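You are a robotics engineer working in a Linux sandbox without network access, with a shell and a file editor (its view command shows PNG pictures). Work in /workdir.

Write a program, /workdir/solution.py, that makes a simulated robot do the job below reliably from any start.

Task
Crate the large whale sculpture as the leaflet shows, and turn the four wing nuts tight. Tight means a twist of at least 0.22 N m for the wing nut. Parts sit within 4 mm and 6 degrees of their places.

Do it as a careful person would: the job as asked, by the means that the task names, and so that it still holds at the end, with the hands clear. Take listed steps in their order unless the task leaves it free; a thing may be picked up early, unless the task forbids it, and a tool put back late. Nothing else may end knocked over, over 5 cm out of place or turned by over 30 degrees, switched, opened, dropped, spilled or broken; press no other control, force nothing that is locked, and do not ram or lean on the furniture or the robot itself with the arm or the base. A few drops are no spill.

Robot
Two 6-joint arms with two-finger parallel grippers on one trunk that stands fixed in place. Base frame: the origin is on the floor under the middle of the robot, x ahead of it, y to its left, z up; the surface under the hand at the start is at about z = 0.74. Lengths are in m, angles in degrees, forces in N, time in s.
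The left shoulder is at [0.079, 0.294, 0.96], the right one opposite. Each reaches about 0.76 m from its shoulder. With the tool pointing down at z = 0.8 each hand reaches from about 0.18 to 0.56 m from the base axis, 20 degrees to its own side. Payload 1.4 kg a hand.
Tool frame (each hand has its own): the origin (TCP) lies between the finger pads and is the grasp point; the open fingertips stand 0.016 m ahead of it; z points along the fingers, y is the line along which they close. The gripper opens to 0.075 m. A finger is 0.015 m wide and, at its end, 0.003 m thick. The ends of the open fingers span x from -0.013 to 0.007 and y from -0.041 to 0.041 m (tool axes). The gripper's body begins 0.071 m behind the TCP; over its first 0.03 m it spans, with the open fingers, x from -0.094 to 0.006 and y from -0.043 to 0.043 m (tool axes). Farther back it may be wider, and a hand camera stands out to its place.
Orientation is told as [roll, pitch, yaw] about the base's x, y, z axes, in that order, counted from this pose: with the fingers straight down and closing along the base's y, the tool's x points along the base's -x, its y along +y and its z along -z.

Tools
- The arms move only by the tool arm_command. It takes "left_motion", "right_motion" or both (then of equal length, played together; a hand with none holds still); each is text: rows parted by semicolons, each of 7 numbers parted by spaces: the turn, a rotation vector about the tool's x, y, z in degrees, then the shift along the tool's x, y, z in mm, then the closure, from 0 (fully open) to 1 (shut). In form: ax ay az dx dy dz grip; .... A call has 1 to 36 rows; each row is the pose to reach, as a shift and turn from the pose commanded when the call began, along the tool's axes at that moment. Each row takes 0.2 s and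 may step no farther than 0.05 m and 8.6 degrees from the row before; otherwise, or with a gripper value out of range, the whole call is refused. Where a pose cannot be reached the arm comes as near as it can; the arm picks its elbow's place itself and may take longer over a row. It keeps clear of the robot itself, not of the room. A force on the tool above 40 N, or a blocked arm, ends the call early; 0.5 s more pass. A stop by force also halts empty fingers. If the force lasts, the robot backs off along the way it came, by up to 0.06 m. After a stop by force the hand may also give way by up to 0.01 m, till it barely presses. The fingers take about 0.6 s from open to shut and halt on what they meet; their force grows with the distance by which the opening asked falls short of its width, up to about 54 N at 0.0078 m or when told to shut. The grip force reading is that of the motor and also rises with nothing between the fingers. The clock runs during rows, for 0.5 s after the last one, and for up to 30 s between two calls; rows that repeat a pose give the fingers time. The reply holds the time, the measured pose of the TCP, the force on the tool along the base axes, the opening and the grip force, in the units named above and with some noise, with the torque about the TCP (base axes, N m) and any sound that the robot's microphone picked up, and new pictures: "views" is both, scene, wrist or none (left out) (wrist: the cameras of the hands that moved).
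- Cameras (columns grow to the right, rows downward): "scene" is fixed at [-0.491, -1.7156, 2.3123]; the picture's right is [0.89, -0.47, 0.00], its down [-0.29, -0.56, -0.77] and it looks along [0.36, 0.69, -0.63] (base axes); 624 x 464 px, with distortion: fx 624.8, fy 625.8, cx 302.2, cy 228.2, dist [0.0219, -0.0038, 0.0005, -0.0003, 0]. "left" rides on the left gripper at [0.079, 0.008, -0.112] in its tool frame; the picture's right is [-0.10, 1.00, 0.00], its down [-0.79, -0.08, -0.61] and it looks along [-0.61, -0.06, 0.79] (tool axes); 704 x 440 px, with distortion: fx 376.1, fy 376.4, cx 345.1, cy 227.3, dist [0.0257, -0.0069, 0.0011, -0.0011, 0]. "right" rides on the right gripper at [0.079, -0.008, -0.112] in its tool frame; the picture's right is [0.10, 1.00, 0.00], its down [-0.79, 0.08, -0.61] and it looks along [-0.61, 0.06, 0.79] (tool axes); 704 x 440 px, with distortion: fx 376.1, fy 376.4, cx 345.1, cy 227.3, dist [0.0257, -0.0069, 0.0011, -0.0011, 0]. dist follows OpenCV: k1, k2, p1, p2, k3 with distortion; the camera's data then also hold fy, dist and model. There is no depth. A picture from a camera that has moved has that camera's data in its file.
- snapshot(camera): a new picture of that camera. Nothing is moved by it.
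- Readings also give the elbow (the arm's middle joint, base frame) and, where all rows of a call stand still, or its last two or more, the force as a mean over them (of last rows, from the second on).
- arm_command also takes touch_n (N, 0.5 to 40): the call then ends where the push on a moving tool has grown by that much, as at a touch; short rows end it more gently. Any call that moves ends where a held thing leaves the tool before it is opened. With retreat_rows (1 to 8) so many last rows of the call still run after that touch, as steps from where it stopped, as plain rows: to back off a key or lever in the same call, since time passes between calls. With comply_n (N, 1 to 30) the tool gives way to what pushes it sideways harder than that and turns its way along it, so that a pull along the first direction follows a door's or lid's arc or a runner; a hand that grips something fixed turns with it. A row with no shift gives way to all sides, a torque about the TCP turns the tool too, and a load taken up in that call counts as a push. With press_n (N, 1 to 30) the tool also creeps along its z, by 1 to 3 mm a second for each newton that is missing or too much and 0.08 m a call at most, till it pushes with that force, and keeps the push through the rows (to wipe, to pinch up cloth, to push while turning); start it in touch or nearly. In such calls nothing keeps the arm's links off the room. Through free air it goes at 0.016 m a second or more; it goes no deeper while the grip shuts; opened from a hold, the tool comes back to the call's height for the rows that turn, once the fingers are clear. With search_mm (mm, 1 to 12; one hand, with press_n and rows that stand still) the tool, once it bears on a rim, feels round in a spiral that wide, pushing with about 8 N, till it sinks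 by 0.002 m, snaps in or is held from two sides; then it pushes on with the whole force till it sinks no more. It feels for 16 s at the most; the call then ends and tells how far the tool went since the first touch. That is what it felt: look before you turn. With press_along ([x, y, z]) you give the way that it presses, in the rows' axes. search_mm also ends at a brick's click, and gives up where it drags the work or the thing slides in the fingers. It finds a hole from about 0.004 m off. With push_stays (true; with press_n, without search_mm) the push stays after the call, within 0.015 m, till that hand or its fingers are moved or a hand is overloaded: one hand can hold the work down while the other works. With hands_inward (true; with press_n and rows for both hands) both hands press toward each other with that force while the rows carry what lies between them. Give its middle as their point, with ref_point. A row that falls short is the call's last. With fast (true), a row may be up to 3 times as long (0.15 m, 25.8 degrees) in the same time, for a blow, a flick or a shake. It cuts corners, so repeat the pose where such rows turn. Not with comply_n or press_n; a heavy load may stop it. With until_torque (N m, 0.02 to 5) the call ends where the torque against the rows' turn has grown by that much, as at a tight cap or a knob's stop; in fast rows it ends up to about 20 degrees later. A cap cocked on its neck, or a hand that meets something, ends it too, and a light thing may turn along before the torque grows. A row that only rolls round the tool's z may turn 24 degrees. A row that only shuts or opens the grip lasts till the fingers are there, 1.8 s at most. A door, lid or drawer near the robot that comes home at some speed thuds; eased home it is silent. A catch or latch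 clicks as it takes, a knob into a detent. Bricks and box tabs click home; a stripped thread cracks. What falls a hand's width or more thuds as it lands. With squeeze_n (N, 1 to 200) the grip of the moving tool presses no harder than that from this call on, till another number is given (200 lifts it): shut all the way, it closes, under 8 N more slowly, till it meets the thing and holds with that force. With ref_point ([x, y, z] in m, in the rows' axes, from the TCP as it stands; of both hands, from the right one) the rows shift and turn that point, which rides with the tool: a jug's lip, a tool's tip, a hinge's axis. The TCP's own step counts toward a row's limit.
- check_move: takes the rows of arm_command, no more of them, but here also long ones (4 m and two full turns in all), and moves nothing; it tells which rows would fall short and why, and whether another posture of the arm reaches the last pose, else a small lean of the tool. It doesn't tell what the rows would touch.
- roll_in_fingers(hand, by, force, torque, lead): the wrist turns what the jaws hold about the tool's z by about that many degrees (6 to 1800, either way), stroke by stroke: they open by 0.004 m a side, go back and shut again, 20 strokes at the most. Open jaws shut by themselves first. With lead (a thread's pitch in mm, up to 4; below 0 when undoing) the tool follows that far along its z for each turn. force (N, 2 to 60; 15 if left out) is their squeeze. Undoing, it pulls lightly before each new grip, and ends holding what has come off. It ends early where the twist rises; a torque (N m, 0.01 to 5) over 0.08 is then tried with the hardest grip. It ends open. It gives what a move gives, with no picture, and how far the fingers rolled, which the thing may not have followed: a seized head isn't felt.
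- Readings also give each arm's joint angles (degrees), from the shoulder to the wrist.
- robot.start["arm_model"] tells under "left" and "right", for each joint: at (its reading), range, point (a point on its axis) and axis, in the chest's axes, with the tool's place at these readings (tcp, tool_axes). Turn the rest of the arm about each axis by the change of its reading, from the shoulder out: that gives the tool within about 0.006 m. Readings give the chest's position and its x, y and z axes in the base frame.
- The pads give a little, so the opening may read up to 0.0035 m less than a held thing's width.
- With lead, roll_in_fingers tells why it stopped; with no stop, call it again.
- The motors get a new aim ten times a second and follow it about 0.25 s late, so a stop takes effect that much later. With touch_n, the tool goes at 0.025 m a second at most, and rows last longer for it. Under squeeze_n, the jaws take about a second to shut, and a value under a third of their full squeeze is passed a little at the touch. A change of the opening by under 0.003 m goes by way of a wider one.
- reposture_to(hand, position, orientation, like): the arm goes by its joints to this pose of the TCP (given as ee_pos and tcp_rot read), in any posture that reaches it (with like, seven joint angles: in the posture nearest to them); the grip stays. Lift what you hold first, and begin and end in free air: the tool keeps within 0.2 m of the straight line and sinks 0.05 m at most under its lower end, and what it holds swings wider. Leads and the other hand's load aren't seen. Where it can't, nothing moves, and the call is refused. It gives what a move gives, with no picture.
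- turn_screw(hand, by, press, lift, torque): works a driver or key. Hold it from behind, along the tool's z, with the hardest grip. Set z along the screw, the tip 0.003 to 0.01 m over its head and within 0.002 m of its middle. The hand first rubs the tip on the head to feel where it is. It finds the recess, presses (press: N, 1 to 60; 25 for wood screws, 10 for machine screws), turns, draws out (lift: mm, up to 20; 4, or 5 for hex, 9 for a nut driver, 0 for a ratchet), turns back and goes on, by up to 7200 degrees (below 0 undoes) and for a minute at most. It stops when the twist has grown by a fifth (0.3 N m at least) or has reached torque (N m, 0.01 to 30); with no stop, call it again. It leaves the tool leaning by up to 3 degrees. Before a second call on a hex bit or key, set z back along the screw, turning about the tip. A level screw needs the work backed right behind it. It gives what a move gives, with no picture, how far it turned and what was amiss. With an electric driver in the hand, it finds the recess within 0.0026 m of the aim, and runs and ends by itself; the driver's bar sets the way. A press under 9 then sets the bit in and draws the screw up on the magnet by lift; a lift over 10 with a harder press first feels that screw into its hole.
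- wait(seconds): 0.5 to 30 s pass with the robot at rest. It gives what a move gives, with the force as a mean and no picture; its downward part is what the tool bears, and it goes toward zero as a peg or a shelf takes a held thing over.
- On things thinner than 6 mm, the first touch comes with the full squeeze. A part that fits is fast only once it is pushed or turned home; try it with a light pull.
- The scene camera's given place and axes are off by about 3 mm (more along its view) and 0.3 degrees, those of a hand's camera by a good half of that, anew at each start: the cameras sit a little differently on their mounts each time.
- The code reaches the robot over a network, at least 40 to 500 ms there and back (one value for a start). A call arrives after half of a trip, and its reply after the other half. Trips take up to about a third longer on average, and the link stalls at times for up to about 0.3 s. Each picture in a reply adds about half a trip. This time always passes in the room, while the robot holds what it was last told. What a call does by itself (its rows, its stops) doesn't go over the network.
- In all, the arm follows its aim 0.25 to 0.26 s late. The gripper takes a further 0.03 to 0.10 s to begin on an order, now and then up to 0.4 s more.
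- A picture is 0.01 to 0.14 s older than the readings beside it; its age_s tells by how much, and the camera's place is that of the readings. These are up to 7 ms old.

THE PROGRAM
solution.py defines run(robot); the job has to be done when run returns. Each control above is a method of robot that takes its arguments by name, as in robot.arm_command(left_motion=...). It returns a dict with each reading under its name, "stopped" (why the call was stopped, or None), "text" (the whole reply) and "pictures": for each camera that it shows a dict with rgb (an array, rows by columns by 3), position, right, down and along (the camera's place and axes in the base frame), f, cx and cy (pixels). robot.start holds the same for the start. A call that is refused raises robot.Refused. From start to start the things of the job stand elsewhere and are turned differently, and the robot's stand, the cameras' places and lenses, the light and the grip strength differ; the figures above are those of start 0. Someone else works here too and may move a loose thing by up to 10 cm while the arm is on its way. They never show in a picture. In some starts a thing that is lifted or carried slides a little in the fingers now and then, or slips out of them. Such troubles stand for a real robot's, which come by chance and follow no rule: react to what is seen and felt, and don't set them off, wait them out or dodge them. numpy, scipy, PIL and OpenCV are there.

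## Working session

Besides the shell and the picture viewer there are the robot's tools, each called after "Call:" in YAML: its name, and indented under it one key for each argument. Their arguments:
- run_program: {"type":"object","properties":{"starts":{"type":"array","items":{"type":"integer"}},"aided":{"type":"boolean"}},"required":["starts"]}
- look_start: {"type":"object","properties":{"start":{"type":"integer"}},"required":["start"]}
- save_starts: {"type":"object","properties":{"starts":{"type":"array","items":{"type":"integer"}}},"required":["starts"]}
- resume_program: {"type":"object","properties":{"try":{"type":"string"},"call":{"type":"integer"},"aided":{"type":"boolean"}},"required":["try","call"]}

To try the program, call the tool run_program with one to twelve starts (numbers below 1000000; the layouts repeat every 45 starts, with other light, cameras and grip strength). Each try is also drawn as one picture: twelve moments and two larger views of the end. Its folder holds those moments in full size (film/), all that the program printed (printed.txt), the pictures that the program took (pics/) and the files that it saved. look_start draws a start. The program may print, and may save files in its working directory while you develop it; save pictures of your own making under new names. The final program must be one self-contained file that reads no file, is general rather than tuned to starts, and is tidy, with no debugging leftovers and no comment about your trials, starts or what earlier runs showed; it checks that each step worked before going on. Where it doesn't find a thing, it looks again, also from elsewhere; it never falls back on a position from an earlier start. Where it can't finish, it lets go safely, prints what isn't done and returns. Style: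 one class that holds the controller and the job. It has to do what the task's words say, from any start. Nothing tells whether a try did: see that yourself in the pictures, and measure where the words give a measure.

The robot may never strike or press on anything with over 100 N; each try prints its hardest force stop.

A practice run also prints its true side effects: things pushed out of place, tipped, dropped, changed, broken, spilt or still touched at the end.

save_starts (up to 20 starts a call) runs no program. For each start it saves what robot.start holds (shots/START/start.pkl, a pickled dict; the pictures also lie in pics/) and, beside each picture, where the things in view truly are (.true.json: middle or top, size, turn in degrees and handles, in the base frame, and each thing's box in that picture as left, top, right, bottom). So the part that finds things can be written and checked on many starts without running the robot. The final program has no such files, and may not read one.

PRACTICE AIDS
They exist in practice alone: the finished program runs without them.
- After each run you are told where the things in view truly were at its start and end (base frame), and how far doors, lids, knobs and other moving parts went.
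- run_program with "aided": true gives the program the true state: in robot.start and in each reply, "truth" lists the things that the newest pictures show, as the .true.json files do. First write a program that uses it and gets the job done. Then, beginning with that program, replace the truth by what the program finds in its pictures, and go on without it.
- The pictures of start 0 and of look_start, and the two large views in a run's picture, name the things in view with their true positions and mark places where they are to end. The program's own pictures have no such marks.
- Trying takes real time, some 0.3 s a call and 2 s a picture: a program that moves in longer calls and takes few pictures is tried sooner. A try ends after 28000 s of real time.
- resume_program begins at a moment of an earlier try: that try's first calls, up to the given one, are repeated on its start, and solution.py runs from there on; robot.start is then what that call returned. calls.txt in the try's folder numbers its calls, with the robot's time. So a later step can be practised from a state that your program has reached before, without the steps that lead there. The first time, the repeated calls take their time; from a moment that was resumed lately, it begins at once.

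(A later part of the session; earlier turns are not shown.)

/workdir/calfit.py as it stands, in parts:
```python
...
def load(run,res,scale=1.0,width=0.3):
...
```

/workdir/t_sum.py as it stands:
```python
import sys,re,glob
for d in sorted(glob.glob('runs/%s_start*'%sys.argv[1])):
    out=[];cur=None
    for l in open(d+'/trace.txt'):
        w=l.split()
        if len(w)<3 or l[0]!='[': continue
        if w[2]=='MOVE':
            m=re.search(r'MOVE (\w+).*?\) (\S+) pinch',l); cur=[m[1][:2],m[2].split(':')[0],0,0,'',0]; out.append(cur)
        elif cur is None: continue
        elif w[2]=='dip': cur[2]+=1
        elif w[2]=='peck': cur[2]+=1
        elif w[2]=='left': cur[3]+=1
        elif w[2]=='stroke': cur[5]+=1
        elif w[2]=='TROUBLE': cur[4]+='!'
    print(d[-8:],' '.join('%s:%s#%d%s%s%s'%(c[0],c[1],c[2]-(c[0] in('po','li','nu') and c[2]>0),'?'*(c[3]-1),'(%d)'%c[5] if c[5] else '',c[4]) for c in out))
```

```bash
cd /workdir && python t_sum.py 034 2>&1 | cut -c1-220 | head -90; cat harness.py | head -90
```

```text
_start45 cr:l0/0#2 cr:r6/6#2 wh:l6s12/6#0 po:r42/42#1 po:r18/18#1 po:l0/0#0! po:l0/0#1!
_start46 cr:r0/0#1 cr:r18/18#1 wh:r36/36#0 po:l42/42#1 po:r12/12#1 po:r18/18#1 po:r6/6#2 lo:r6/6#2 lo:r12/12#0! lo:r12/12#0! lo:r12/12#0! lo:r12/12#0! lo:r12/12#0! lo:r12/12#0! lo:r12/12#0! lo:r12/12#0!
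_start47 cr:r30/30#1 po:r42*#0 cr:r48s12R*#0 cr:r12/12#1 wh:l41/42#0 nu:r30R*#0 po:l48/48#1 po:r18/18#1 po:r18/18#1 po:r48s12/48#1 lo:r24/24#1 lo:r1/0#2 sh:l25/24#1 sh:r54/54v56#2? lo:r30/30#5 lo:r6/6#6 sh:l18/18#2 sh:l1
_start48 cr:r18/18#1 cr:r18/18#1 wh:r36/36#0 po:r12/12#1 po:r24/24#1 po:r30/30#1 po:r42/42#1 lo:r0/0#1 lo:r0/0#1 sh:l24/24#1 sh:l12><92,50/30#0! sh:r24/24#1 lo:r12/12#8! lo:r0/0#1 lo:r18/18#4 sh:l18/18#1 sh:l18><74,47/42
_start49 cr:r12/12#2 cr:r54s12/54#1 wh:l37*#0 wh:l42/42#0 po:r30/30#1 po:r18/18#1 po:r48/48#1 po:l78*#0 po:l42/42#1 lo:l24/24#1 lo:r54/54v78L#2??!
_start50 cr:r6/6#1 cr:r12/12#1 wh:l30/30#0 po:r18/18#1 po:r42/42#1 po:r18/18#1 po:l42/42#1 lo:r12/12#3 lo:r0/0#1 sh:l1/0v38#1 sh:l36><59,56/30#2 lo:r18/18#1 lo:l12/12#1 sh:l0/0#2 sh:l36><59,44/42#1 li:r6/6#1 nu:r12/12#1(
_start52 cr:l30/30#1 cr:l50s15/48#1 wh:l36/36#0 po:l42/42#1 po:r30/30#1 po:r36/36#1 po:r24/24#1 lo:l42/42v19#1 lo:l12/12#1 sh:l24/24#1 sh:l48/48v38#1 lo:l42/42#1 lo:l12/12#1 sh:l6/6#1 sh:l48/48#1 li:r12/12#1 nu:l18/18#2?
_start54 cr:l6/6#1 cr:l42/42#2 wh:l17/17#0? po:l42/42#1 po:r48/48#1 po:r42/42#1 po:r6/6#1 lo:r12/12#0! lo:r12/12#0! lo:r12/12#0! lo:r12/12#0! lo:r12/12#0! lo:r12/12#0! lo:r12/12#0! lo:r12/12#0!
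_start56 cr:r19s15/12#1 cr:r54s24/54#2 wh:l36*#0 wh:l36/36#0 po:r48/48#1 po:r24/24#1 po:r18/18#1 po:r12/12#1 lo:r18/18v19#1 lo:r6/6#1 sh:l30/30#1 sh:l12><83,56/30#1 lo:r24/24#1 lo:l30/30#1 sh:l18/18#1 sh:l18><77,44/42#1 
_start59 cr:r12/12#1 cr:r6/6#1 wh:l17/17#0 po:r36/36#1 po:r12/12#1 po:r42/42#1 po:r0/0#1 lo:r12/12#1 lo:l12/12#2 sh:l24/24#2 sh:l54/54v56#1? lo:l36/36v16#1 lo:l6/6#1 sh:l6/6#1 sh:l54/54v16#1 li:r0/0#2 nu:r0/0#1(13) nu:r0
_start60 cr:r0/0#2 cr:r24/24#1 wh:l36*#0 wh:r36/36#0 po:r18/18#1 po:r36/36#1 po:r6/6#1 po:r30/30#1 lo:r0/0#8! lo:r0/0#2 lo:r0/0#1 sh:l18/18v56#1 sh:l12><83,56/30#2 lo:r6/6#1 lo:r12/12#8 sh:l18/18#1 sh:l24><71,44/42#1 li:
_start66 cr:r12/12#2 cr:l15s15/0#1 wh:l23/23#0 po:l42/42#1 po:r36/36#0! po:r12/12#1 po:r42/42#1 po:r48/42#1 lo:l18/18#1 lo:l12/12#1 sh:l24/24#1 sh:l42/42v19#2 lo:l30/30#1? lo:l6/6#3 sh:l6/6#1 sh:l42/42#1 li:r7/6#1 nu:l6/
import glob,pickle,sys,time,json,os,io,traceback
os.environ.setdefault('OMP_NUM_THREADS','1');os.environ.setdefault('OPENBLAS_NUM_THREADS','1')
_src=''.join(open(_f).read() for _f in sorted(glob.glob('/workdir/src/*.py')))
import linecache; linecache.cache['all.py']=(len(_src),None,_src.splitlines(True),'all.py')
exec(compile(_src,'all.py','exec'))
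cv2.setNumThreads(1)
np.set_printoptions(precision=2,suppress=True,linewidth=200)
U6=np.repeat([MM,DEG],3)
def parts_of(kit):
    d={p.name:p for p in vars(kit).values() if isinstance(p,Record)}
    for n,(a,b) in kit.racks.items(): d[n+' rack']=a; d[n+' rack empty']=b
    return d
def dumps(obj,kit):
    ids={id(p):n for n,p in parts_of(kit).items()}
    f=io.BytesIO(); P=pickle.Pickler(f); P.persistent_id=lambda o:ids.get(id(o)) if isinstance(o,Record) else None; P.dump(obj); return f.getvalue()
def loads(b,kit):
    P=pickle.Unpickler(io.BytesIO(b)); d=parts_of(kit); P.persistent_load=lambda n:d[n]; return P.load()
def fmt(T): return '(%.1f %.1f %.1f|%s)'%(*(T[:3,3]/MM),' '.join('%.1f'%a for a in Rotation.from_matrix(T[:3,:3]).as_euler('xyz',degrees=True)))
def tilt(T): return np.degrees(np.arccos(-T[2,2]))
def describe(p):
    G=p.thing.part.grasps[p.grasp]; sk=norm(offset(G,p.reach)[3:])/DEG
    s='%s%.0f'%(p.arm.name[0],tilt(p.thing.T@p.reach))+('s%.0f'%sk if sk>1 else '')+('R' if p.thing.part.rough[p.grasp] else '')
    if p.meeting is not None: s+='><%.0f,%.0f'%(tilt(p.meeting@G),tilt(p.meeting@p.thing.part.grasps[p.second])); G=p.thing.part.grasps[p.second]
    if p.seat: s+='/%.0f'%tilt(p.seat.T@p.end.way@G)+('v%.0f'%(p.end.drop/MM) if p.end.drop else '')+('L' if p.end.lean else '')
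    else: s+='*'
    return s+':%.1f'%p.cost
SKIP=('robot','kit','room','stand','log','shots','last_view','out','t0')
class Dev(Crater):
    def __init__(self,robot,resume=None):
        self.log=[];self.shots=[];self.last_view=None;self.n=0;self.clock=0;self.out=open('trace.txt','a');self.t0=time.time()
        if resume is None: Crater.__init__(self,robot); return
        self.robot,self.kit,self.room,self.stand=robot,make_kit(),room_shape(),stand_shape()
        vars(self).update(loads(open(resume,'rb').read(),self.kit))
        for arm in self.arms: arm.lookouts=lookouts(arm.side); arm.balls=hand_balls(arm.side)
        new=make_steps(self.kit); self.ghosts=[]; self.floor=TABLE*MM
        for t in self.things: t.grudges=np.zeros(2*len(t.part.grasps))
        for name,seats in self.steps.items():
            for a,b in zip(seats,new[name]): vars(a).update(vars(b),thing=a.thing,done=getattr(a,'done',bool(a.thing)))
        print('resumed',resume,self.clock,robot.start['clock'])
    def say(self,*a,show=False):
        s='[%d %.0f] '%(self.n,self.clock)+' '.join(str(x) for x in a); self.out.write(s+'\n'); self.out.flush()
        if show: print(s)
    def flush_view(self):
        v=self.last_view
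        if v is not None:
            self.shots.append(dict(n=v.n,arm=v.arm.name,T=self.tool(v.arm)@v.arm.mount,mount=v.arm.mount,q=v.q,width=v.arm.width,prior=v.prior,T0=v.T0,tag=getattr(v,'tag',''),
                things=[(t.part,self.where(t)) for t in self.things],free=np.packbits(v.free)[::1].tobytes() if False else cv2.imencode('.png',v.free)[1]))
            self.last_view=None
    def call(self,control,**a):
        self.flush_view()
        r=Crater.call(self,control,**a); self.n+=1; self.clock=r['clock']
        self.log.append((self.n,control,a,{k:v for k,v in r.items() if k!='pictures'},[self.tool(x) for x in self.arms],[x.aim for x in self.arms]))
        if r.get('stopped'): self.say('STOPPED',control,r['stopped'])
        if 'out of reach' in r['text']: self.say('SHORT',[l for l in r['text'].split('\n') if 'out of reach' in l])
        if 'sound' in r['text'].lower(): self.say('SOUND',[l for l in r['text'].split('\n') if 'sound' in l.lower()])
        return r
    def picture(self,arm):
        v=Crater.picture(self,arm); v.n=self.n; v.prior=[self.where(t) for t in self.things]; v.T0=v.T; v.q=arm.q; self.last_view=v; return v
    def track(self,view,thing,*a,**k):
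        T0=inv(self.tool(view.arm))@self.where(thing); f=Crater.track(self,view,thing,*a,**k)
        if f.seen: self.say('  track',view.arm.name,thing.part.name,'ok' if f.found else 'NO','share %.2f seen %.0f sur %.0f'%(f.share,f.seen,getattr(f,'surprise',0)),offset(T0,inv(self.tool(view.arm))@self.where(thing))/U6)
        return f
    def detect(self,views,part,*a,**k):
        t=time.process_time(); F=Crater.detect(self,views,part,*a,**k)
        self.say('detect',part.name,'%.1fs'%(time.process_time()-t),*['\n      %s share %.2f merit %.0f lead %.0f'%(fmt(f.T),f.share,f.merit,f.lead) for f in F]); return F
    def note(self,arm,tag,miss):
        self.say(tag,*(miss/MM).round(1),'F',arm.force.round(0),'w %.1f'%(arm.width/MM))
    def settle(self,arm,goal,within,*a,**k):
        n=self.n; m=Crater.settle(self,arm,goal,within,*a,**k); self.say('settle %.2f in %d'%(m/MM,self.n-n)); return m
    def carry(self,m):
        self.say('MOVE',m.thing.part.name,fmt(m.thing.T),describe(m),'pinch',m.thing.part.pinches[m.grasp]/MM,'to',fmt(m.seat.T if m.seat else m.spot))
        Crater.carry(self,m)
    def advance(self,seats):
        try: Crater.advance(self,seats)
        except Exception as e: self.say('TROUBLE',repr(e),traceback.extract_tb(e.__traceback__)[-2].name); raise
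        finally: self.checkpoint(seats[0].part.name[:4])
    def survey(self):
        Crater.survey(self); self.checkpoint('survey')
    def search(self,views,thing,*a,**k):
        T0=self.where(thing); r=Crater.search(self,views,thing,*a,**k); self.say('  search',thing.part.name,r,offset(T0,self.where(thing))/U6); return r
    def plan_stroke(self,nut):
        arm,tools=Crater.plan_stroke(self,nut); self.say('STROKE',arm.name,fmt(nut.T),5*len(tools)-5,'tilt %.0f'%np.degrees(np.arccos(-tools[0][2,2]))); return arm,tools
    def claim(self,arm,thing,k):
        Crater.claim(self,arm,thing,k); self.say('grip w %.1f'%(arm.width/MM))
    def checkpoint(self,name):
        self.flush_view()
        open('ck_%s_%d.pkl'%(name,self.n),'wb').write(dumps({k:v for k,v in vars(self).items() if k not in SKIP},self.kit)); self.save()
    def save(self):
        self.flush_view()
        open('log.pkl','wb').write(dumps((self.log,self.shots),self.kit))
```

```bash
cd /workdir && python t_sum.py 034 2>&1 | sed 's/.* li:/ li:/' | cut -c1-260; for s in 59 66; do echo == $s; grep -v "  track\|twist\|settle" runs/034_start$s/trace.txt | sed -n '/MOVE lid/,$p' | grep -v "stroke" | cut -c1-170 | head -70; done
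```

```text
_start45 cr:l0/0#2 cr:r6/6#2 wh:l6s12/6#0 po:r42/42#1 po:r18/18#1 po:l0/0#0! po:l0/0#1!
_start46 cr:r0/0#1 cr:r18/18#1 wh:r36/36#0 po:l42/42#1 po:r12/12#1 po:r18/18#1 po:r6/6#2 lo:r6/6#2 lo:r12/12#0! lo:r12/12#0! lo:r12/12#0! lo:r12/12#0! lo:r12/12#0! lo:r12/12#0! lo:r12/12#0! lo:r12/12#0!
 li:r54/54#1 nu:r18/18#1(13) nu:r30/30#1(17) nu:r0/0#1(12) nu:r0/0#1(13)
 li:r6/6#1 nu:r6/6#1(13) nu:r18/18#1(13)! nu:r0/0#4(13) nu:l6/6#1(13)
_start49 cr:r12/12#2 cr:r54s12/54#1 wh:l37*#0 wh:l42/42#0 po:r30/30#1 po:r18/18#1 po:r48/48#1 po:l78*#0 po:l42/42#1 lo:l24/24#1 lo:r54/54v78L#2??!
 li:r6/6#1 nu:r12/12#1(13) nu:r0s15/0#2(13) nu:r0s30/0#0! nu:r0s30/0#0! nu:r0s30/0#0! nu:r0s30/0#0! nu:r0s30/0#0! nu:r0/0#24!!!
 li:r12/12#1 nu:l18/18#2??!
_start54 cr:l6/6#1 cr:l42/42#2 wh:l17/17#0? po:l42/42#1 po:r48/48#1 po:r42/42#1 po:r6/6#1 lo:r12/12#0! lo:r12/12#0! lo:r12/12#0! lo:r12/12#0! lo:r12/12#0! lo:r12/12#0! lo:r12/12#0! lo:r12/12#0!
 li:r6/6#1 nu:r12/12#1(12) nu:r0/0#6(12) nu:r18/18#1(13) nu:l24s15/24#1(18)
 li:r0/0#2 nu:r0/0#1(13) nu:r0/0#5(13) nu:r24s30/24#0!!
 li:r0/0#1 nu:r0/0#1(12) nu:r0/0#2(13) nu:r0/0#2(13)!
 li:r7/6#1 nu:l6/6#2(13) nu:r0s15/0#2(13) nu:r12/12#1(13) nu:r6/6#0! nu:r6/6#0! nu:r6/6#0! nu:r6/6#0! nu:r6/6#0! nu:r6/6#0! nu:r6/6#0! nu:r6/6#0!
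== 59
[387 773] MOVE lid (86.1 -363.0 -25.6|0.0 -0.0 2.4) r0/0:0.0 pinch [ 0.  0. 23.] to (0.0 0.0 90.2|0.0 0.0 90.0)
[397 789] grip w 21.8
[403 802] peck [ 1.1 -6.3 10.3] [ 1.1 -4.5 12.3] F [-2. -1. -3.] w 21.8
[409 811] peck [ 1.1 -1.9 -1.8] [ 1.1 -0.4 -1.6] F [ 1.  1. -1.] w 21.7
[412 816] peck [-0.6  1.2 -5.6] [-0.6  1.2 -6.4] F [-2. -1. -2.] w 21.7
[413 818] bottom [ 0.9 -0.4  0.2] [-0.1 -0.2  0.1] F [5. 3. 2.] w 21.8
[417 823] search ['0.88/797', '0.88/797'] F [ 0. -1.  0.] w 0.1
[417 823]   search lid True [ 0.47 -0.44  0.98 -0.05 -0.03  0.07]
[417 823] left [1.  0.1 0.7] [-0.  -0.   0.2] F [-0. -0. -1.] w 28.5
[417 823] MOVE nut (-2.3 -189.7 -26.8|-0.1 0.0 79.0) r0/0:2.1 pinch [ 0.  0. 13.] to (63.0 -118.0 106.9|0.0 0.0 0.0)
[423 834] grip w 34.8
[427 842] peck [ 0.5  0.7 14.5] [ 0.5  0.7 14.5] F [ 0. -0.  0.] w 34.8
[431 848] peck [-0.3  0.8 -3.5] [-0.3  0.8 -3.5] F [-1. -0.  4.] w 34.8
[432 850] bottom [0.5 0.8 2.2] [ 0.3 -0.3  0.1] F [-6. -1. -1.] w 34.8
[436 855] search ['0.92/90', '0.92/90'] F [-0.  0. -1.] w 43.0
[436 855]   search nut True [-0.06 -1.32 -2.    0.37 -0.23  0.49]
[436 855] left [ 0.   0.1 -0.3] [ 0.9 -0.5  0.8] F [-0.  0. -1.] w 43.0
[436 855] STROKE right (63.0 -117.9 106.6|0.9 -0.5 -5.2) 165 tilt 0
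[444 880] STOPPED arm_command stopped in row 6 (right hand): the torque grew by the amount asked; the commanded pose is now the measured one
[480 939] STOPPED arm_command stopped in row 10 (right hand): the torque grew by the amount asked; the commanded pose is now the measured one
[504 967] STOPPED arm_command stopped in row 4 (right hand): the torque grew by the amount asked; the commanded pose is now the measured one
[541 1018] STOPPED arm_command stopped in row 4 (right hand): the torque grew by the amount asked; the commanded pose is now the measured one
[588 1111] tight [  62.8 -118.1   99. ] F [ 0. -0. -1.] w 51.7
[588 1111] MOVE nut (-92.2 -183.2 -26.0|-0.0 0.0 48.7) r0/0:2.1 pinch [ 0.  0. 13.] to (-63.0 -118.0 106.9|0.0 0.0 0.0)
[595 1124] grip w 34.9
[599 1133] peck [-2.3 -1.1 11.9] [-2.3 -1.1 11.9] F [-1. -1. -0.] w 34.9
[602 1139] peck [-1.3  1.   1.9] [-1.3  1.   1.9] F [-1. -0.  6.] w 34.9
[603 1141] peck [-1.8  0.5  1.9] [-1.8  0.5  1.9] F [-1.  2.  8.] w 34.9
[605 1144] peck [0.  1.1 2.6] [0.  1.2 2.7] F [-1.  1.  7.] w 34.9
[606 1147] peck [-1.1  1.4  2.5] [-1.1  1.5  2.5] F [-2.  0.  6.] w 34.9
[608 1151] peck [-0.1 -1.4 -2.2] [-0.1 -1.4 -2.1] F [0. 1. 5.] w 34.9
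[609 1153] bottom [0.3 0.9 2.8] [0.1 0.3 0. ] F [-2. -1. -0.] w 34.9
[613 1160] search ['0.92/91', '0.92/91'] F [ 0.  0. -1.] w 42.8
[613 1160]   search nut True [-0.25  0.56 -1.67  0.19 -0.04  0.78]
[613 1160] left [ 0.2  0.2 -0.1] [-0.1  0.2  1. ] F [ 0.  0. -1.] w 42.8
[613 1160] STROKE right (-63.2 -117.8 106.8|-0.1 0.2 91.0) 165 tilt 0
[618 1176] STOPPED arm_command stopped in row 21 (right hand): the torque grew by the amount asked; the commanded pose is now the measured one
[632 1209] STOPPED arm_command stopped in row 7 (right hand): the torque grew by the amount asked; the commanded pose is now the measured one
[674 1304] STOPPED arm_command stopped in row 10 (right hand): the torque grew by the amount asked; the commanded pose is now the measured one
[743 1385] tight [ -63.  -118.   101.2] F [ 0. -0. -1.] w 52.0
[743 1385] MOVE nut (-193.9 63.4 -26.0|-0.0 0.0 174.1) r24s30/24:6.4 pinch [ 0.  0. 13.] to (-63.0 118.0 106.9|0.0 0.0 0.0)
[752 1414] grip w 14.9
[752 1414] TROUBLE RuntimeError('the nut is not in the fingers') pick
[756 1424] detect nut 0.3s
[756 1424] detect nut 0.7s
[766 1439] detect nut 1.7s
[766 1439] detect nut 1.2s
[775 1462] detect nut 2.4s
[775 1462] detect nut 1.8s
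[785 1485] detect nut 3.3s
[785 1485] detect nut 2.2s
[795 1513] detect nut 4.6s
[795 1513] detect nut 2.9s
[795 1513] TROUBLE LookupError('a nut cannot be found') advance
[796 1523] end cpu 141 wall 2898
== 66
[427 938] MOVE lid (-74.7 -454.6 -26.1|0.6 -0.1 167.6) r7/6:0.0 pinch [ 0.  0. 23.] to (0.0 0.0 90.2|0.0 0.0 90.0)
[433 952] grip w 22.0
[439 966] peck [-0.1 -3.2 12.7] [-0.1 -3.3 14.9] F [-1. -1. -2.] w 22.0
[445 975] peck [-1.3  1.7 -9.2] [ -1.3   1.5 -11.4] F [-0. -0. -3.] w 22.0
[446 978] bottom [-1.1 -0.1  0.4] [0.  0.1 0.2] F [3. 2. 2.] w 22.0
[450 983] search ['0.89/824', '0.89/824'] F [ 0. -1.  0.] w 0.0
[450 983]   search lid True [ 0.15  0.58  0.23  0.18  0.02 -0.08]
[450 983] left [-1.   0.3  0.5] [0.1 0.1 0.1] F [-0. -0. -1.] w 29.0
[450 983] MOVE nut (86.0 175.9 -26.1|-0.1 -0.1 119.9) l6/6:2.7 pinch [ 0.  0. 13.] to (63.0 118.0 106.9|0.0 0.0 0.0)
[458 999] grip w 35.0
[462 1010] peck [ 0.   1.2 11.9] [ 0.   1.3 12. ] F [ 0. -0.  1.] w 35.0
[466 1017] peck [-2.1 -1.7 -1.4] [-2.1 -1.7 -1.4] F [ 0. -1.  3.] w 35.0
[468 1020] peck [-0.6 -0.4 -6.3] [-0.6 -0.4 -6.2] F [ 0. -1.  4.] w 35.0
[469 1023] bottom [ 0.2 -1.1 -1.3] [-0.1  0.3 -0.4] F [-1. -1.  2.] w 35.0
[473 1028] search ['0.84/90', '0.84/90'] F [-0. -0. -1.] w 42.8
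[473 1028]   search nut True [ 0.88  0.85  1.51  0.41 -0.09 -0.15]
[473 1028] left [-0.  -0.3  0.1] [ 0.2 -0.  -0.3] F [-0. -0. -1.] w 42.8
[473 1028] STROKE left (62.8 117.8 107.0|0.2 -0.0 -51.3) 165 tilt 5
[479 1047] STOPPED arm_command stopped in row 17 (left hand): the torque grew by the amount asked; the commanded pose is now the measured one
[510 1137] STOPPED arm_command stopped in row 5 (left hand): the torque grew by the amount asked; the commanded pose is now the measured one
[542 1180] STOPPED arm_command stopped in row 14 (left hand): the torque grew by the amount asked; the commanded pose is now the measured one
[641 1301] tight [ 62.9 118.  100. ] F [-2.  1. -1.] w 52.0
[641 1301] MOVE nut (-174.9 -135.9 -27.2|-0.1 0.1 63.8) r0s15/0:3.8 pinch [0. 0. 6.] to (63.0 -118.0 106.9|0.0 0.0 0.0)
[647 1313] grip w 14.1
[649 1315] search ['0.43/61', '0.47/61'] F [-0.  0. -2.] w 14.1
[649 1315]   search nut False [0. 0. 0. 0. 0. 0.]
[651 1324] search ['0.36/60', '0.45/62'] F [-3. -1. -1.] w 14.1
[651 1324]   search nut False [0. 0. 0. 0. 0. 0.]
[651 1324] peck [-4.4  0.  11.2] [-4.4  0.  11.2] F [-3. -1. -1.] w 14.1
[653 1327] search ['0.33/59', '0.46/59'] F [-1. -0. -0.] w 14.1
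[653 1327]   search nut False [0. 0. 0. 0. 0. 0.]
[655 1331] search ['0.36/59', '0.48/59'] F [1. 0. 5.] w 14.1
[655 1331]   search nut False [0. 0. 0. 0. 0. 0.]
[655 1331] peck [ 0.3  0.  -1.7] [ 0.3  0.  -1.7] F [1. 0. 5.] w 14.1
[657 1335] search ['0.40/58', '0.44/60'] F [-1. -0.  3.] w 14.1
[657 1335]   search nut False [0. 0. 0. 0. 0. 0.]
[657 1335] peck [-0.3 -1.7 -6.4] [-0.3 -1.7 -6.4] F [-1. -0.  3.] w 14.1
[658 1337] bottom [ 1.8 -0.3 -0.3] [-0.1 -0.3  0. ] F [ 3.  1. -0.] w 14.1
[662 1343] search ['0.81/92', '0.81/92'] F [ 0. -0. -1.] w 24.2
[662 1343]   search nut True [ -2.41  -0.1    0.72   0.32   1.19 -18.38]
[662 1343] left [ 0.1 -0.3 -0.3] [  0.3   0.9 -18.6] F [ 0. -0. -1.] w 24.2
[662 1343] STROKE right (62.7 -118.1 106.6|0.2 0.9 -111.6) 165 tilt 0
[668 1365] STOPPED arm_command stopped in row 23 (right hand): the torque grew by the amount asked; the commanded pose is now the measured one
[677 1394] STOPPED arm_command stopped in row 4 (right hand): the torque grew by the amount asked; the commanded pose is now the measured one
[712 1437] STOPPED arm_command stopped in row 5 (right hand): the torque grew by the amount asked; the commanded pose is now the measured one
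[746 1479] STOPPED arm_command stopped in row 5 (right hand): the torque grew by the amount asked; the commanded pose is now the measured one
[784 1543] STOPPED arm_command stopped in row 6 (right hand): the torque grew by the amount asked; the commanded pose is now the measured one
[922 1711] STOPPED arm_command stopped in row 3 (right hand): the torque grew by the amount asked; the commanded pose is now the measured one
[947 1740] tight [  63.  -118.2   99.1] F [2. 1. 0.] w 52.0
[947 1740] MOVE nut (-115.8 -248.5 -26.1|0.0 -0.1 103.1) r12/12:1.4 pinch [0. 0. 6.] to (-63.0 118.0 106.9|0.0 0.0 0.0)
[955 1754] grip w 15.2
[961 1771] peck [-0.7  3.2  8.1] [-0.7  3.3  8.2] F [-1. -3. -0.] w 15.2
[965 1777] peck [-0.7 -0.2 -4.1] [-0.7 -0.2 -4.1] F [0. 1. 0.] w 15.2
[966 1779] bottom [-0.8  0.2 -0.7] [ 0.   0.2 -0.1] F [0. 0. 2.] w 15.2
[971 1787] search ['0.87/77', '0.87/77'] F [ 1.  2. -0.] w 23.7
[971 1787]   search nut True [ 0.63  0.96  3.41  0.92 -0.7  -0.39]
[971 1787] left [-0.1 -0.1 -0.2] [ 0.7 -0.6 -0.5] F [ 1.  2. -0.] w 23.7
[971 1787] STROKE left (-63.1 118.0 106.7|0.7 -0.6 -27.5) 165 tilt 0
[1008 1942] tight [-63.3 118.1  99.6] F [ 0.  0. -1.] w 52.3
[1008 1942] MOVE nut (-110.9 46.3 -26.0|-0.0 -0.0 81.0) r6/6:2.3 pinch [ 0.  0. 13.] to (-63.0 -118.0 106.9|0.0 0.0 0.0)
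[1014 1959] TROUBLE RuntimeError('the nut is not where it was') carry
[1018 1968] detect nut 0.7s 
      (-110.1 47.3 -26.0|-0.0 0.1 81.0) share 0.84 merit 13 lead 13
[1018 1968] detect nut 0.0s
[1018 1968] MOVE nut (-110.1 47.3 -26.0|-0.0 0.1 81.0) r6/6:2.3 pinch [ 0.  0. 13.] to (-63.0 -118.0 106.9|0.0 0.0 0.0)
[1022 1977] TROUBLE RuntimeError('the nut is not where it was') carry
[1026 1985] detect nut 0.2s 
      (-110.1 47.2 -26.2|-0.1 0.1 81.1) share 0.87 merit 14 lead 14
[1026 1985] detect nut 0.0s
[1026 1985] MOVE nut (-110.1 47.2 -26.2|-0.1 0.1 81.1) r6/6:2.3 pinch [ 0.  0. 13.] to (-63.0 -118.0 106.9|0.0 0.0 0.0)
```

```bash
cd /workdir && sed -n '/^\[784 /,/^\[947 /p' runs/034_start66/trace.txt | grep "stroke\|twist\|STOP" | awk '{ if ($3=="twist") printf "%s ", $4; else if ($3=="stroke") printf "\n%s h=%s tw=%s %s: ", $1,$4,$5,$6 }'; echo; sed -n '/^\[436 /,/^\[743 /p' runs/034_start59/trace.txt | grep "stroke\|twist\|STOP" | awk '{ if ($3=="twist") printf "%s ", $4; else if ($3=="stroke") printf "\n%s h=%s tw=%s %s: ", $1,$4,$5,$6 }'
```

```text
[784 h=102.3 tw=-0.04 True: 0.02 -0.01 0.04 0.06 0.07 0.06 0.08 0.03 0.02 0.04 0.05 0.05 0.05 0.03 0.08 0.01 0.03 0.04 0.05 0.07 0.06 0.04 0.04 0.05 0.07 0.02 0.06 0.08 0.03 
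[815 h=101.8 tw=0.04 False: 0.04 0.06 0.06 0.06 0.10 0.06 0.06 0.05 0.03 0.04 0.05 0.01 0.06 0.05 0.02 0.06 0.04 0.08 0.07 0.07 0.06 0.05 0.04 0.03 0.05 0.03 0.04 0.06 0.02 0.05 0.04 0.08 0.07 
[850 h=101.3 tw=0.05 False: 0.07 0.07 0.06 0.06 0.07 0.07 0.05 0.05 0.06 0.01 0.08 0.06 0.05 0.03 0.07 0.01 0.07 0.06 0.01 0.05 0.04 0.06 0.06 0.02 0.07 0.03 0.06 0.06 0.02 0.07 0.01 0.03 0.05 
[887 h=100.8 tw=0.00 False: 0.06 0.07 0.02 0.06 0.08 0.06 0.02 0.03 0.07 0.08 0.06 0.07 0.03 0.09 0.03 0.05 0.08 0.03 0.03 0.07 0.03 0.05 0.06 0.02 0.01 0.05 0.04 0.03 0.06 0.08 0.05 0.06 0.05 
[922 h=100.7 tw=0.01 True: 0.02 0.06 0.07 0.02 0.01 0.01 0.03 0.04 0.06 0.10 0.14 0.08 0.11 0.14 0.21 0.26 0.26 0.30 0.40 0.47 0.60 

[442 h=106.6 tw=0.08 False: 
[444 h=106.2 tw=-0.04 True: 0.06 0.05 0.03 0.05 0.03 0.06 0.02 0.07 0.03 0.05 0.06 0.06 0.03 0.06 0.03 0.02 0.07 0.05 0.04 0.06 0.08 0.03 0.03 0.04 0.06 0.08 0.07 0.07 0.04 
[475 h=105.7 tw=0.05 False: 
[478 h=104.8 tw=0.01 False: 
[480 h=104.3 tw=-0.04 True: 0.01 0.04 0.07 0.09 0.06 0.07 0.06 0.05 0.07 0.06 0.04 0.07 0.07 0.06 0.06 0.05 0.06 0.07 0.01 0.04 0.08 0.10 
[504 h=103.9 tw=-0.02 True: 0.04 0.05 0.06 0.04 0.01 -0.04 0.06 0.03 0.02 0.04 0.05 0.04 0.02 0.05 0.07 0.05 0.07 0.05 0.02 0.05 0.06 0.04 0.03 0.07 0.07 0.04 0.04 0.04 0.06 0.03 0.04 0.04 
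[538 h=103.4 tw=0.08 False: 
[541 h=103.2 tw=0.01 True: 0.03 0.03 0.03 0.02 0.08 -0.00 0.06 0.01 0.03 0.07 0.07 0.06 0.04 0.06 0.06 0.06 0.08 0.08 0.06 0.07 0.01 -0.00 0.05 0.06 0.04 0.06 0.02 0.04 0.04 0.06 0.04 0.04 
[575 h=102.8 tw=0.08 False: 
[577 h=102.3 tw=0.06 False: 
[579 h=101.9 tw=0.05 False: 
[582 h=101.2 tw=0.23 False: 
[584 h=100.7 tw=1.18 False: 
[618 h=106.8 tw=-0.04 True: 0.05 0.05 0.03 0.07 0.05 0.08 0.06 
[627 h=106.4 tw=0.06 False: 
[629 h=105.9 tw=0.03 False: 
[632 h=105.7 tw=-0.04 True: 0.03 0.06 0.04 0.06 0.06 0.05 0.07 0.03 0.02 0.02 0.06 0.03 0.06 0.10 0.11 0.07 0.03 0.05 0.05 0.05 0.05 0.09 0.05 0.09 0.04 0.05 0.05 
[661 h=105.2 tw=0.04 False: 
[663 h=104.7 tw=0.06 False: 
[665 h=104.3 tw=0.07 False: 
[668 h=103.8 tw=0.08 False: 
[670 h=103.4 tw=0.05 False: 
[672 h=102.9 tw=0.05 False: 
[674 h=102.4 tw=-0.04 True: 0.03 0.07 0.01 0.06 0.04 0.07 0.04 0.08 0.06 0.05 0.02 0.06 0.03 0.03 0.06 0.03 0.07 0.04 0.08 0.07 0.05 0.07 
[699 h=102.1 tw=-0.00 False: 0.06 0.05 0.02 0.03 -0.00 0.04 0.05 0.07 0.04 0.05 0.05 0.05 0.05 0.04 0.04 0.08 0.07 0.05 0.06 0.08 0.06 0.08 0.08 0.05 0.04 0.04 0.04 0.03 0.07 0.10 0.07 0.05 0.08 
[734 h=101.6 tw=0.10 False: 0.24 0.37 0.35 0.45 0.51 
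```

```bash
cd /workdir && cat t_truth.py | head -20; cat t_mosaic.py | head -30; grep -v "  track" runs/036_start90/trace.txt | cut -c1-150 | head -60; ls runs/036_start90 | head -20
```

```text
from show import *
# t_truth.py run name n0 n1 : truth entries in crate frame
R=Run(sys.argv[1]); last=None
for n,control,a,r,tools,aims in R.log:
    if int(sys.argv[3])<=n<=int(sys.argv[4]) and r.get('truth'):
        s=[{k:v for k,v in t.items() if k not in('name','size','box','boxes','handles')} for t in r['truth'] if sys.argv[2] in t['name']]
        if s and s!=last: print(n,s)
        last=s or last
from show import *
# top-down mosaic of survey views: t_mosaic.py run n0 n1 [x0 x1 y0 y1 scale]
R=Run(sys.argv[1]); a=[float(x) for x in sys.argv[4:9]] or [-300,300,-620,620,1.0]; S=a[4]
xs=np.arange(a[1],a[0],-1/S); ys=np.arange(a[3],a[2],-1/S); P=np.stack(np.meshgrid(xs,ys,[TABLE+3],indexing='ij'),-1)[:,:,0]*MM
im=np.zeros(P.shape,np.uint8); best=np.zeros(P.shape[:2])
for sh in R.shots:
    if int(sys.argv[2])<=sh['n']<=int(sys.argv[3]):
        v=R.view(sh); uv=project(v,P); d=norm(P-v.T[:3,3]); q=(v.free[cells(v,uv)]>0)*(apply(inv(v.T),P)[...,2]>0.05)*(v.T[2,3]-P[...,2])**2/d**4
        k=q>best; im[k]=sample(v.rgb,uv)[k]; best=np.maximum(best,q)
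im=np.ascontiguousarray(im[...,::-1])
for p,T in [s for s in R.shots if s['n']<=int(sys.argv[3])+3][-1]['things']:
    if p.name=='nut': cv2.circle(im,(int((a[3]-T[1,3]/MM)*S),int((a[1]-T[0,3]/MM)*S)),int(24*S),(0,0,255),1)
cv2.imwrite(sys.argv[9] if len(sys.argv)>9 else 'tmp/a.png',im)
[28 63] detect long rack 3.5s 
      (-72.7 251.6 -26.6|0.3 0.0 177.4) share 0.98 merit 516 lead 516
[28 63] detect short rack 2.2s 
      (-62.4 435.4 -24.4|0.8 -0.1 21.9) share 0.98 merit 251 lead 251
[28 63] detect lid 2.2s 
      (6.8 -479.1 -25.6|0.3 -0.1 179.9) share 0.93 merit 482 lead 482
[28 63] detect whale 1.0s 
      (163.6 385.3 -25.5|-0.3 -0.1 130.0) share 0.83 merit 84 lead 84
[28 63] detect post 7.1s 
      (-124.8 -29.9 -24.3|-0.1 0.0 -14.2) share 0.96 merit 203 lead 59 
      (138.1 -198.7 -25.5|0.0 -0.1 43.7) share 0.94 merit 157 lead 55 
      (-99.7 -253.2 -25.8|0.2 -0.0 -165.0) share 0.95 merit 154 lead 42
[28 63] detect post 5.1s
[28 63] detect cradle 3.0s 
      (174.3 5.6 -24.8|-0.3 0.2 141.0) share 0.97 merit 108 lead 108 
      (164.3 111.9 -24.8|-0.1 -0.0 48.9) share 0.95 merit 89 lead 89
[28 63] detect nut 2.7s 
      (-176.8 73.1 -25.5|-0.1 -0.1 143.5) share 0.87 merit 67 lead 67 
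      (184.1 200.9 -26.0|-0.1 0.0 111.1) share 0.93 merit 33 lead 33 
      (-122.9 -85.2 -25.8|-0.0 -0.0 112.4) share 0.91 merit 22 lead 22 
      (139.3 -284.5 -25.8|-0.1 0.1 73.9) share 0.93 merit 15 lead 15
[38 115] detect post 4.2s
[38 115] detect post 6.1s
[48 145] detect post 6.6s
[48 145] detect post 8.4s
[60 194] detect post 7.6s
[60 194] detect post 11.4s
[71 243] detect post 8.8s
[71 243] detect post 14.2s
[80 289] detect post 10.7s
[80 289] detect post 15.7s
[80 289] end cpu 131 wall 429
calls.txt
ck_end_80.pkl
ck_survey_80.pkl
film
film.png
log.pkl
pics
printed.txt
solution.py
trace.txt
```

View /workdir/start0/pics/000_scene.png

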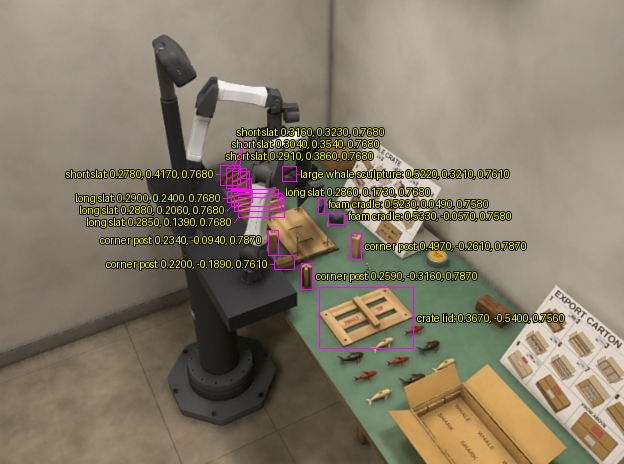

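```bash
cd /workdir && python t_mosaic.py 036_start90 0 80 -260 0 -300 50 2.5 tmp/a.png; cat start0/pics/000_scene.true.json 2>/dev/null | python -c "
import json,sys
d=json.load(sys.stdin)
for t in (d if isinstance(d,list) else d.get('things',d)):
    if 'post' in t['name'] or 'base' in t['name']: print(t)
"; ls shots | head -50 | tr '\n' ' '
```

```text
0 1 10 11 12 13 14 15 16 17 18 19 2 20 21 22 23 24 25 26 27 28 29 3 30 31 32 33 34 35 36 37 38 39 4 40 41 42 43 44 45 46 5 6 7 8 9 90 Traceback (most recent call last):
  File "<string>", line 3, in <module>
    d=json.load(sys.stdin)
    return loads(fp.read(),
        cls=cls, object_hook=object_hook,
        parse_float=parse_float, parse_int=parse_int,
        parse_constant=parse_constant, object_pairs_hook=object_pairs_hook, **kw)
    return _default_decoder.decode(s)
           ~~~~~~~~~~~~~~~~~~~~~~~^^^
    obj, end = self.raw_decode(s, idx=_w(s, 0).end())
               ~~~~~~~~~~~~~~~^^^^^^^^^^^^^^^^^^^^^^^
    raise JSONDecodeError("Expecting value", s, err.value) from None
json.decoder.JSONDecodeError: Expecting value: line 1 column 1 (char 0)
```

View /workdir/tmp/a.png

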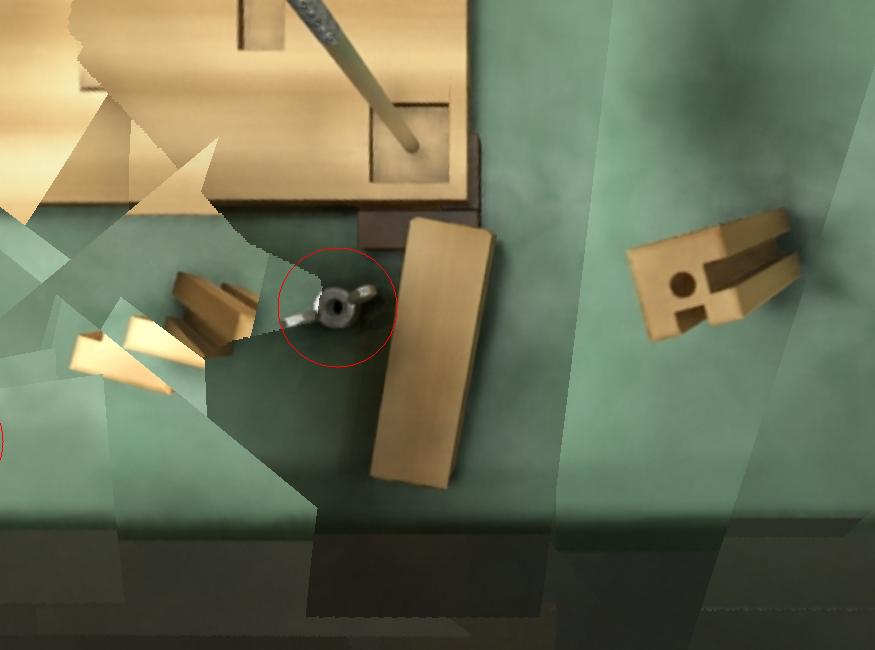

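```bash
cd /workdir && ls shots/0 shots/0/pics; python - <<'E'
import json,glob,collections
for s in list(range(47))+[90]:
    T={}
    for f in glob.glob(f'shots/{s}/pics/*.true.json')+glob.glob(f'shots/{s}/*.true.json'):
        d=json.load(open(f)); d=d if isinstance(d,list) else d.get('things',d)
        for t in d: 
            p=t.get('middle') or t.get('top'); T[(t['name'],tuple(round(x,3) for x in p))]=t
    z=collections.defaultdict(set)
    for (n,p) in T: z[n].add(p[2])
    odd={n:v for n,v in z.items() if ('post' in n and any(abs(a-0.787)>0.003 for a in v)) or ('cradle' in n and any(abs(a-0.758)>0.002 for a in v)) or ('whale' in n and 'large' in n and any(abs(a-0.761)>0.003 for a in v)) or ('nut' in n and any(abs(a-0.749)>0.002 for a in v)) or ('lid' in n and any(abs(a-0.756)>0.002 for a in v))}
    if odd: print(s,odd)
E
```

```text
shots/0:
pics
start.pkl

shots/0/pics:
000_left.json
000_left.png
000_left.true.json
000_right.json
000_right.png
000_right.true.json
000_scene.json
000_scene.png
000_scene.true.jsonTraceback (most recent call last):
  File "<stdin>", line 7, in <module>
TypeError: 'NoneType' object is not iterable
```

```bash
cd /workdir && head -c 700 shots/0/pics/000_scene.true.json; echo; python - <<'E'
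import json,glob,collections
for s in list(range(47))+[90]:
    T={}
    for f in glob.glob(f'shots/{s}/pics/*.true.json'):
        d=json.load(open(f)); d=d if isinstance(d,list) else d.get('things',d)
        for t in d: 
            k=[k for k in t if 'middle' in k or 'top' in k or 'pos' in k or k=='at']
            if not k: continue
            p=t[k[0]]; T[(t['name'],tuple(round(x,3) for x in p))]=t
    z=collections.defaultdict(set)
    for (n,p) in T: z[n].add(p[2])
    odd={n:v for n,v in z.items() if ('post' in n and any(abs(a-0.787)>0.003 for a in v)) or ('cradle' in n and any(abs(a-0.758)>0.002 for a in v)) or ('whale' in n and 'large' in n and any(abs(a-0.761)>0.003 for a in v)) or ('nut' in n and any(abs(a-0.749)>0.002 for a in v)) or ('lid' in n and any(abs(a-0.756)>0.002 for a in v))}
    if odd: print(s,odd)
    print(s,sum('post' in n for n,p in T),end='; ')
E
```

```text
{"time_s": 0.0, "things": [{"name": "foam cradle", "centre": [0.523, 0.049, 0.758], "size": [0.058, 0.016, 0.036], "yaw": -131.0, "tilt": 0, "foot_top_z": [0.74, 0.776], "box": [318, 198, 324, 213]}, {"name": "foam cradle", "centre": [0.533, -0.057, 0.758], "size": [0.058, 0.016, 0.036], "yaw": 141.0, "tilt": 0, "foot_top_z": [0.74, 0.776], "box": [328, 213, 344, 224]}, {"name": "large whale sculpture", "centre": [0.522, 0.321, 0.761], "size": [0.166, 0.1, 0.041], "yaw": 130.0, "tilt": 0, "foot_top_z": [0.74, 0.781], "box": [282, 166, 296, 181]}, {"name": "corner post", "centre": [0.22, -0.189, 0.761], "size": [0.028, 0.028, 0.095], "yaw": 0.0, "tilt": 82, "foot_top_z": [0.74, 0.781], "box":Traceback (most recent call last):
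  File "<stdin>", line 11, in <module>
IndexError: tuple index out of range
```

```bash
cd /workdir && python - <<'E'
import json,glob,collections
for s in list(range(47))+[90]:
    T={}
    for f in glob.glob(f'shots/{s}/pics/*.true.json'):
        for t in json.load(open(f))['things']:
            if 'centre' in t: T[(t['name'],tuple(t['centre']))]=t
    odd=[(n,p,t.get('tilt')) for (n,p),t in T.items() if t.get('tilt',0)>2]
    if odd: print('\n',s,odd)
    print(s,sum('post' in n for n,p in T),end='; ')
E
```

```text
 0 [('corner post', (0.22, -0.189, 0.761), 82)]
0 4; 1 4; 2 4; 3 4; 4 4; 5 4; 6 4; 7 4; 8 4; 9 4; 10 4; 11 4; 12 4; 13 4; 14 4; 15 4; 16 4; 17 4; 18 4; 19 4; 20 4; 21 4; 22 4; 23 4; 24 4; 25 4; 26 4; 27 4; 28 4; 29 4; 30 4; 31 4; 32 3; 33 4; 34 4; 35 4; 36 4; 37 4; 38 4; 39 4; 40 4; 41 4; 42 4; 43 4; 44 4; 
 45 [('corner post', (0.22, -0.189, 0.761), 82)]
45 4; 46 4; 
 90 [('corner post', (0.22, -0.189, 0.761), 82)]
90 4; 
```

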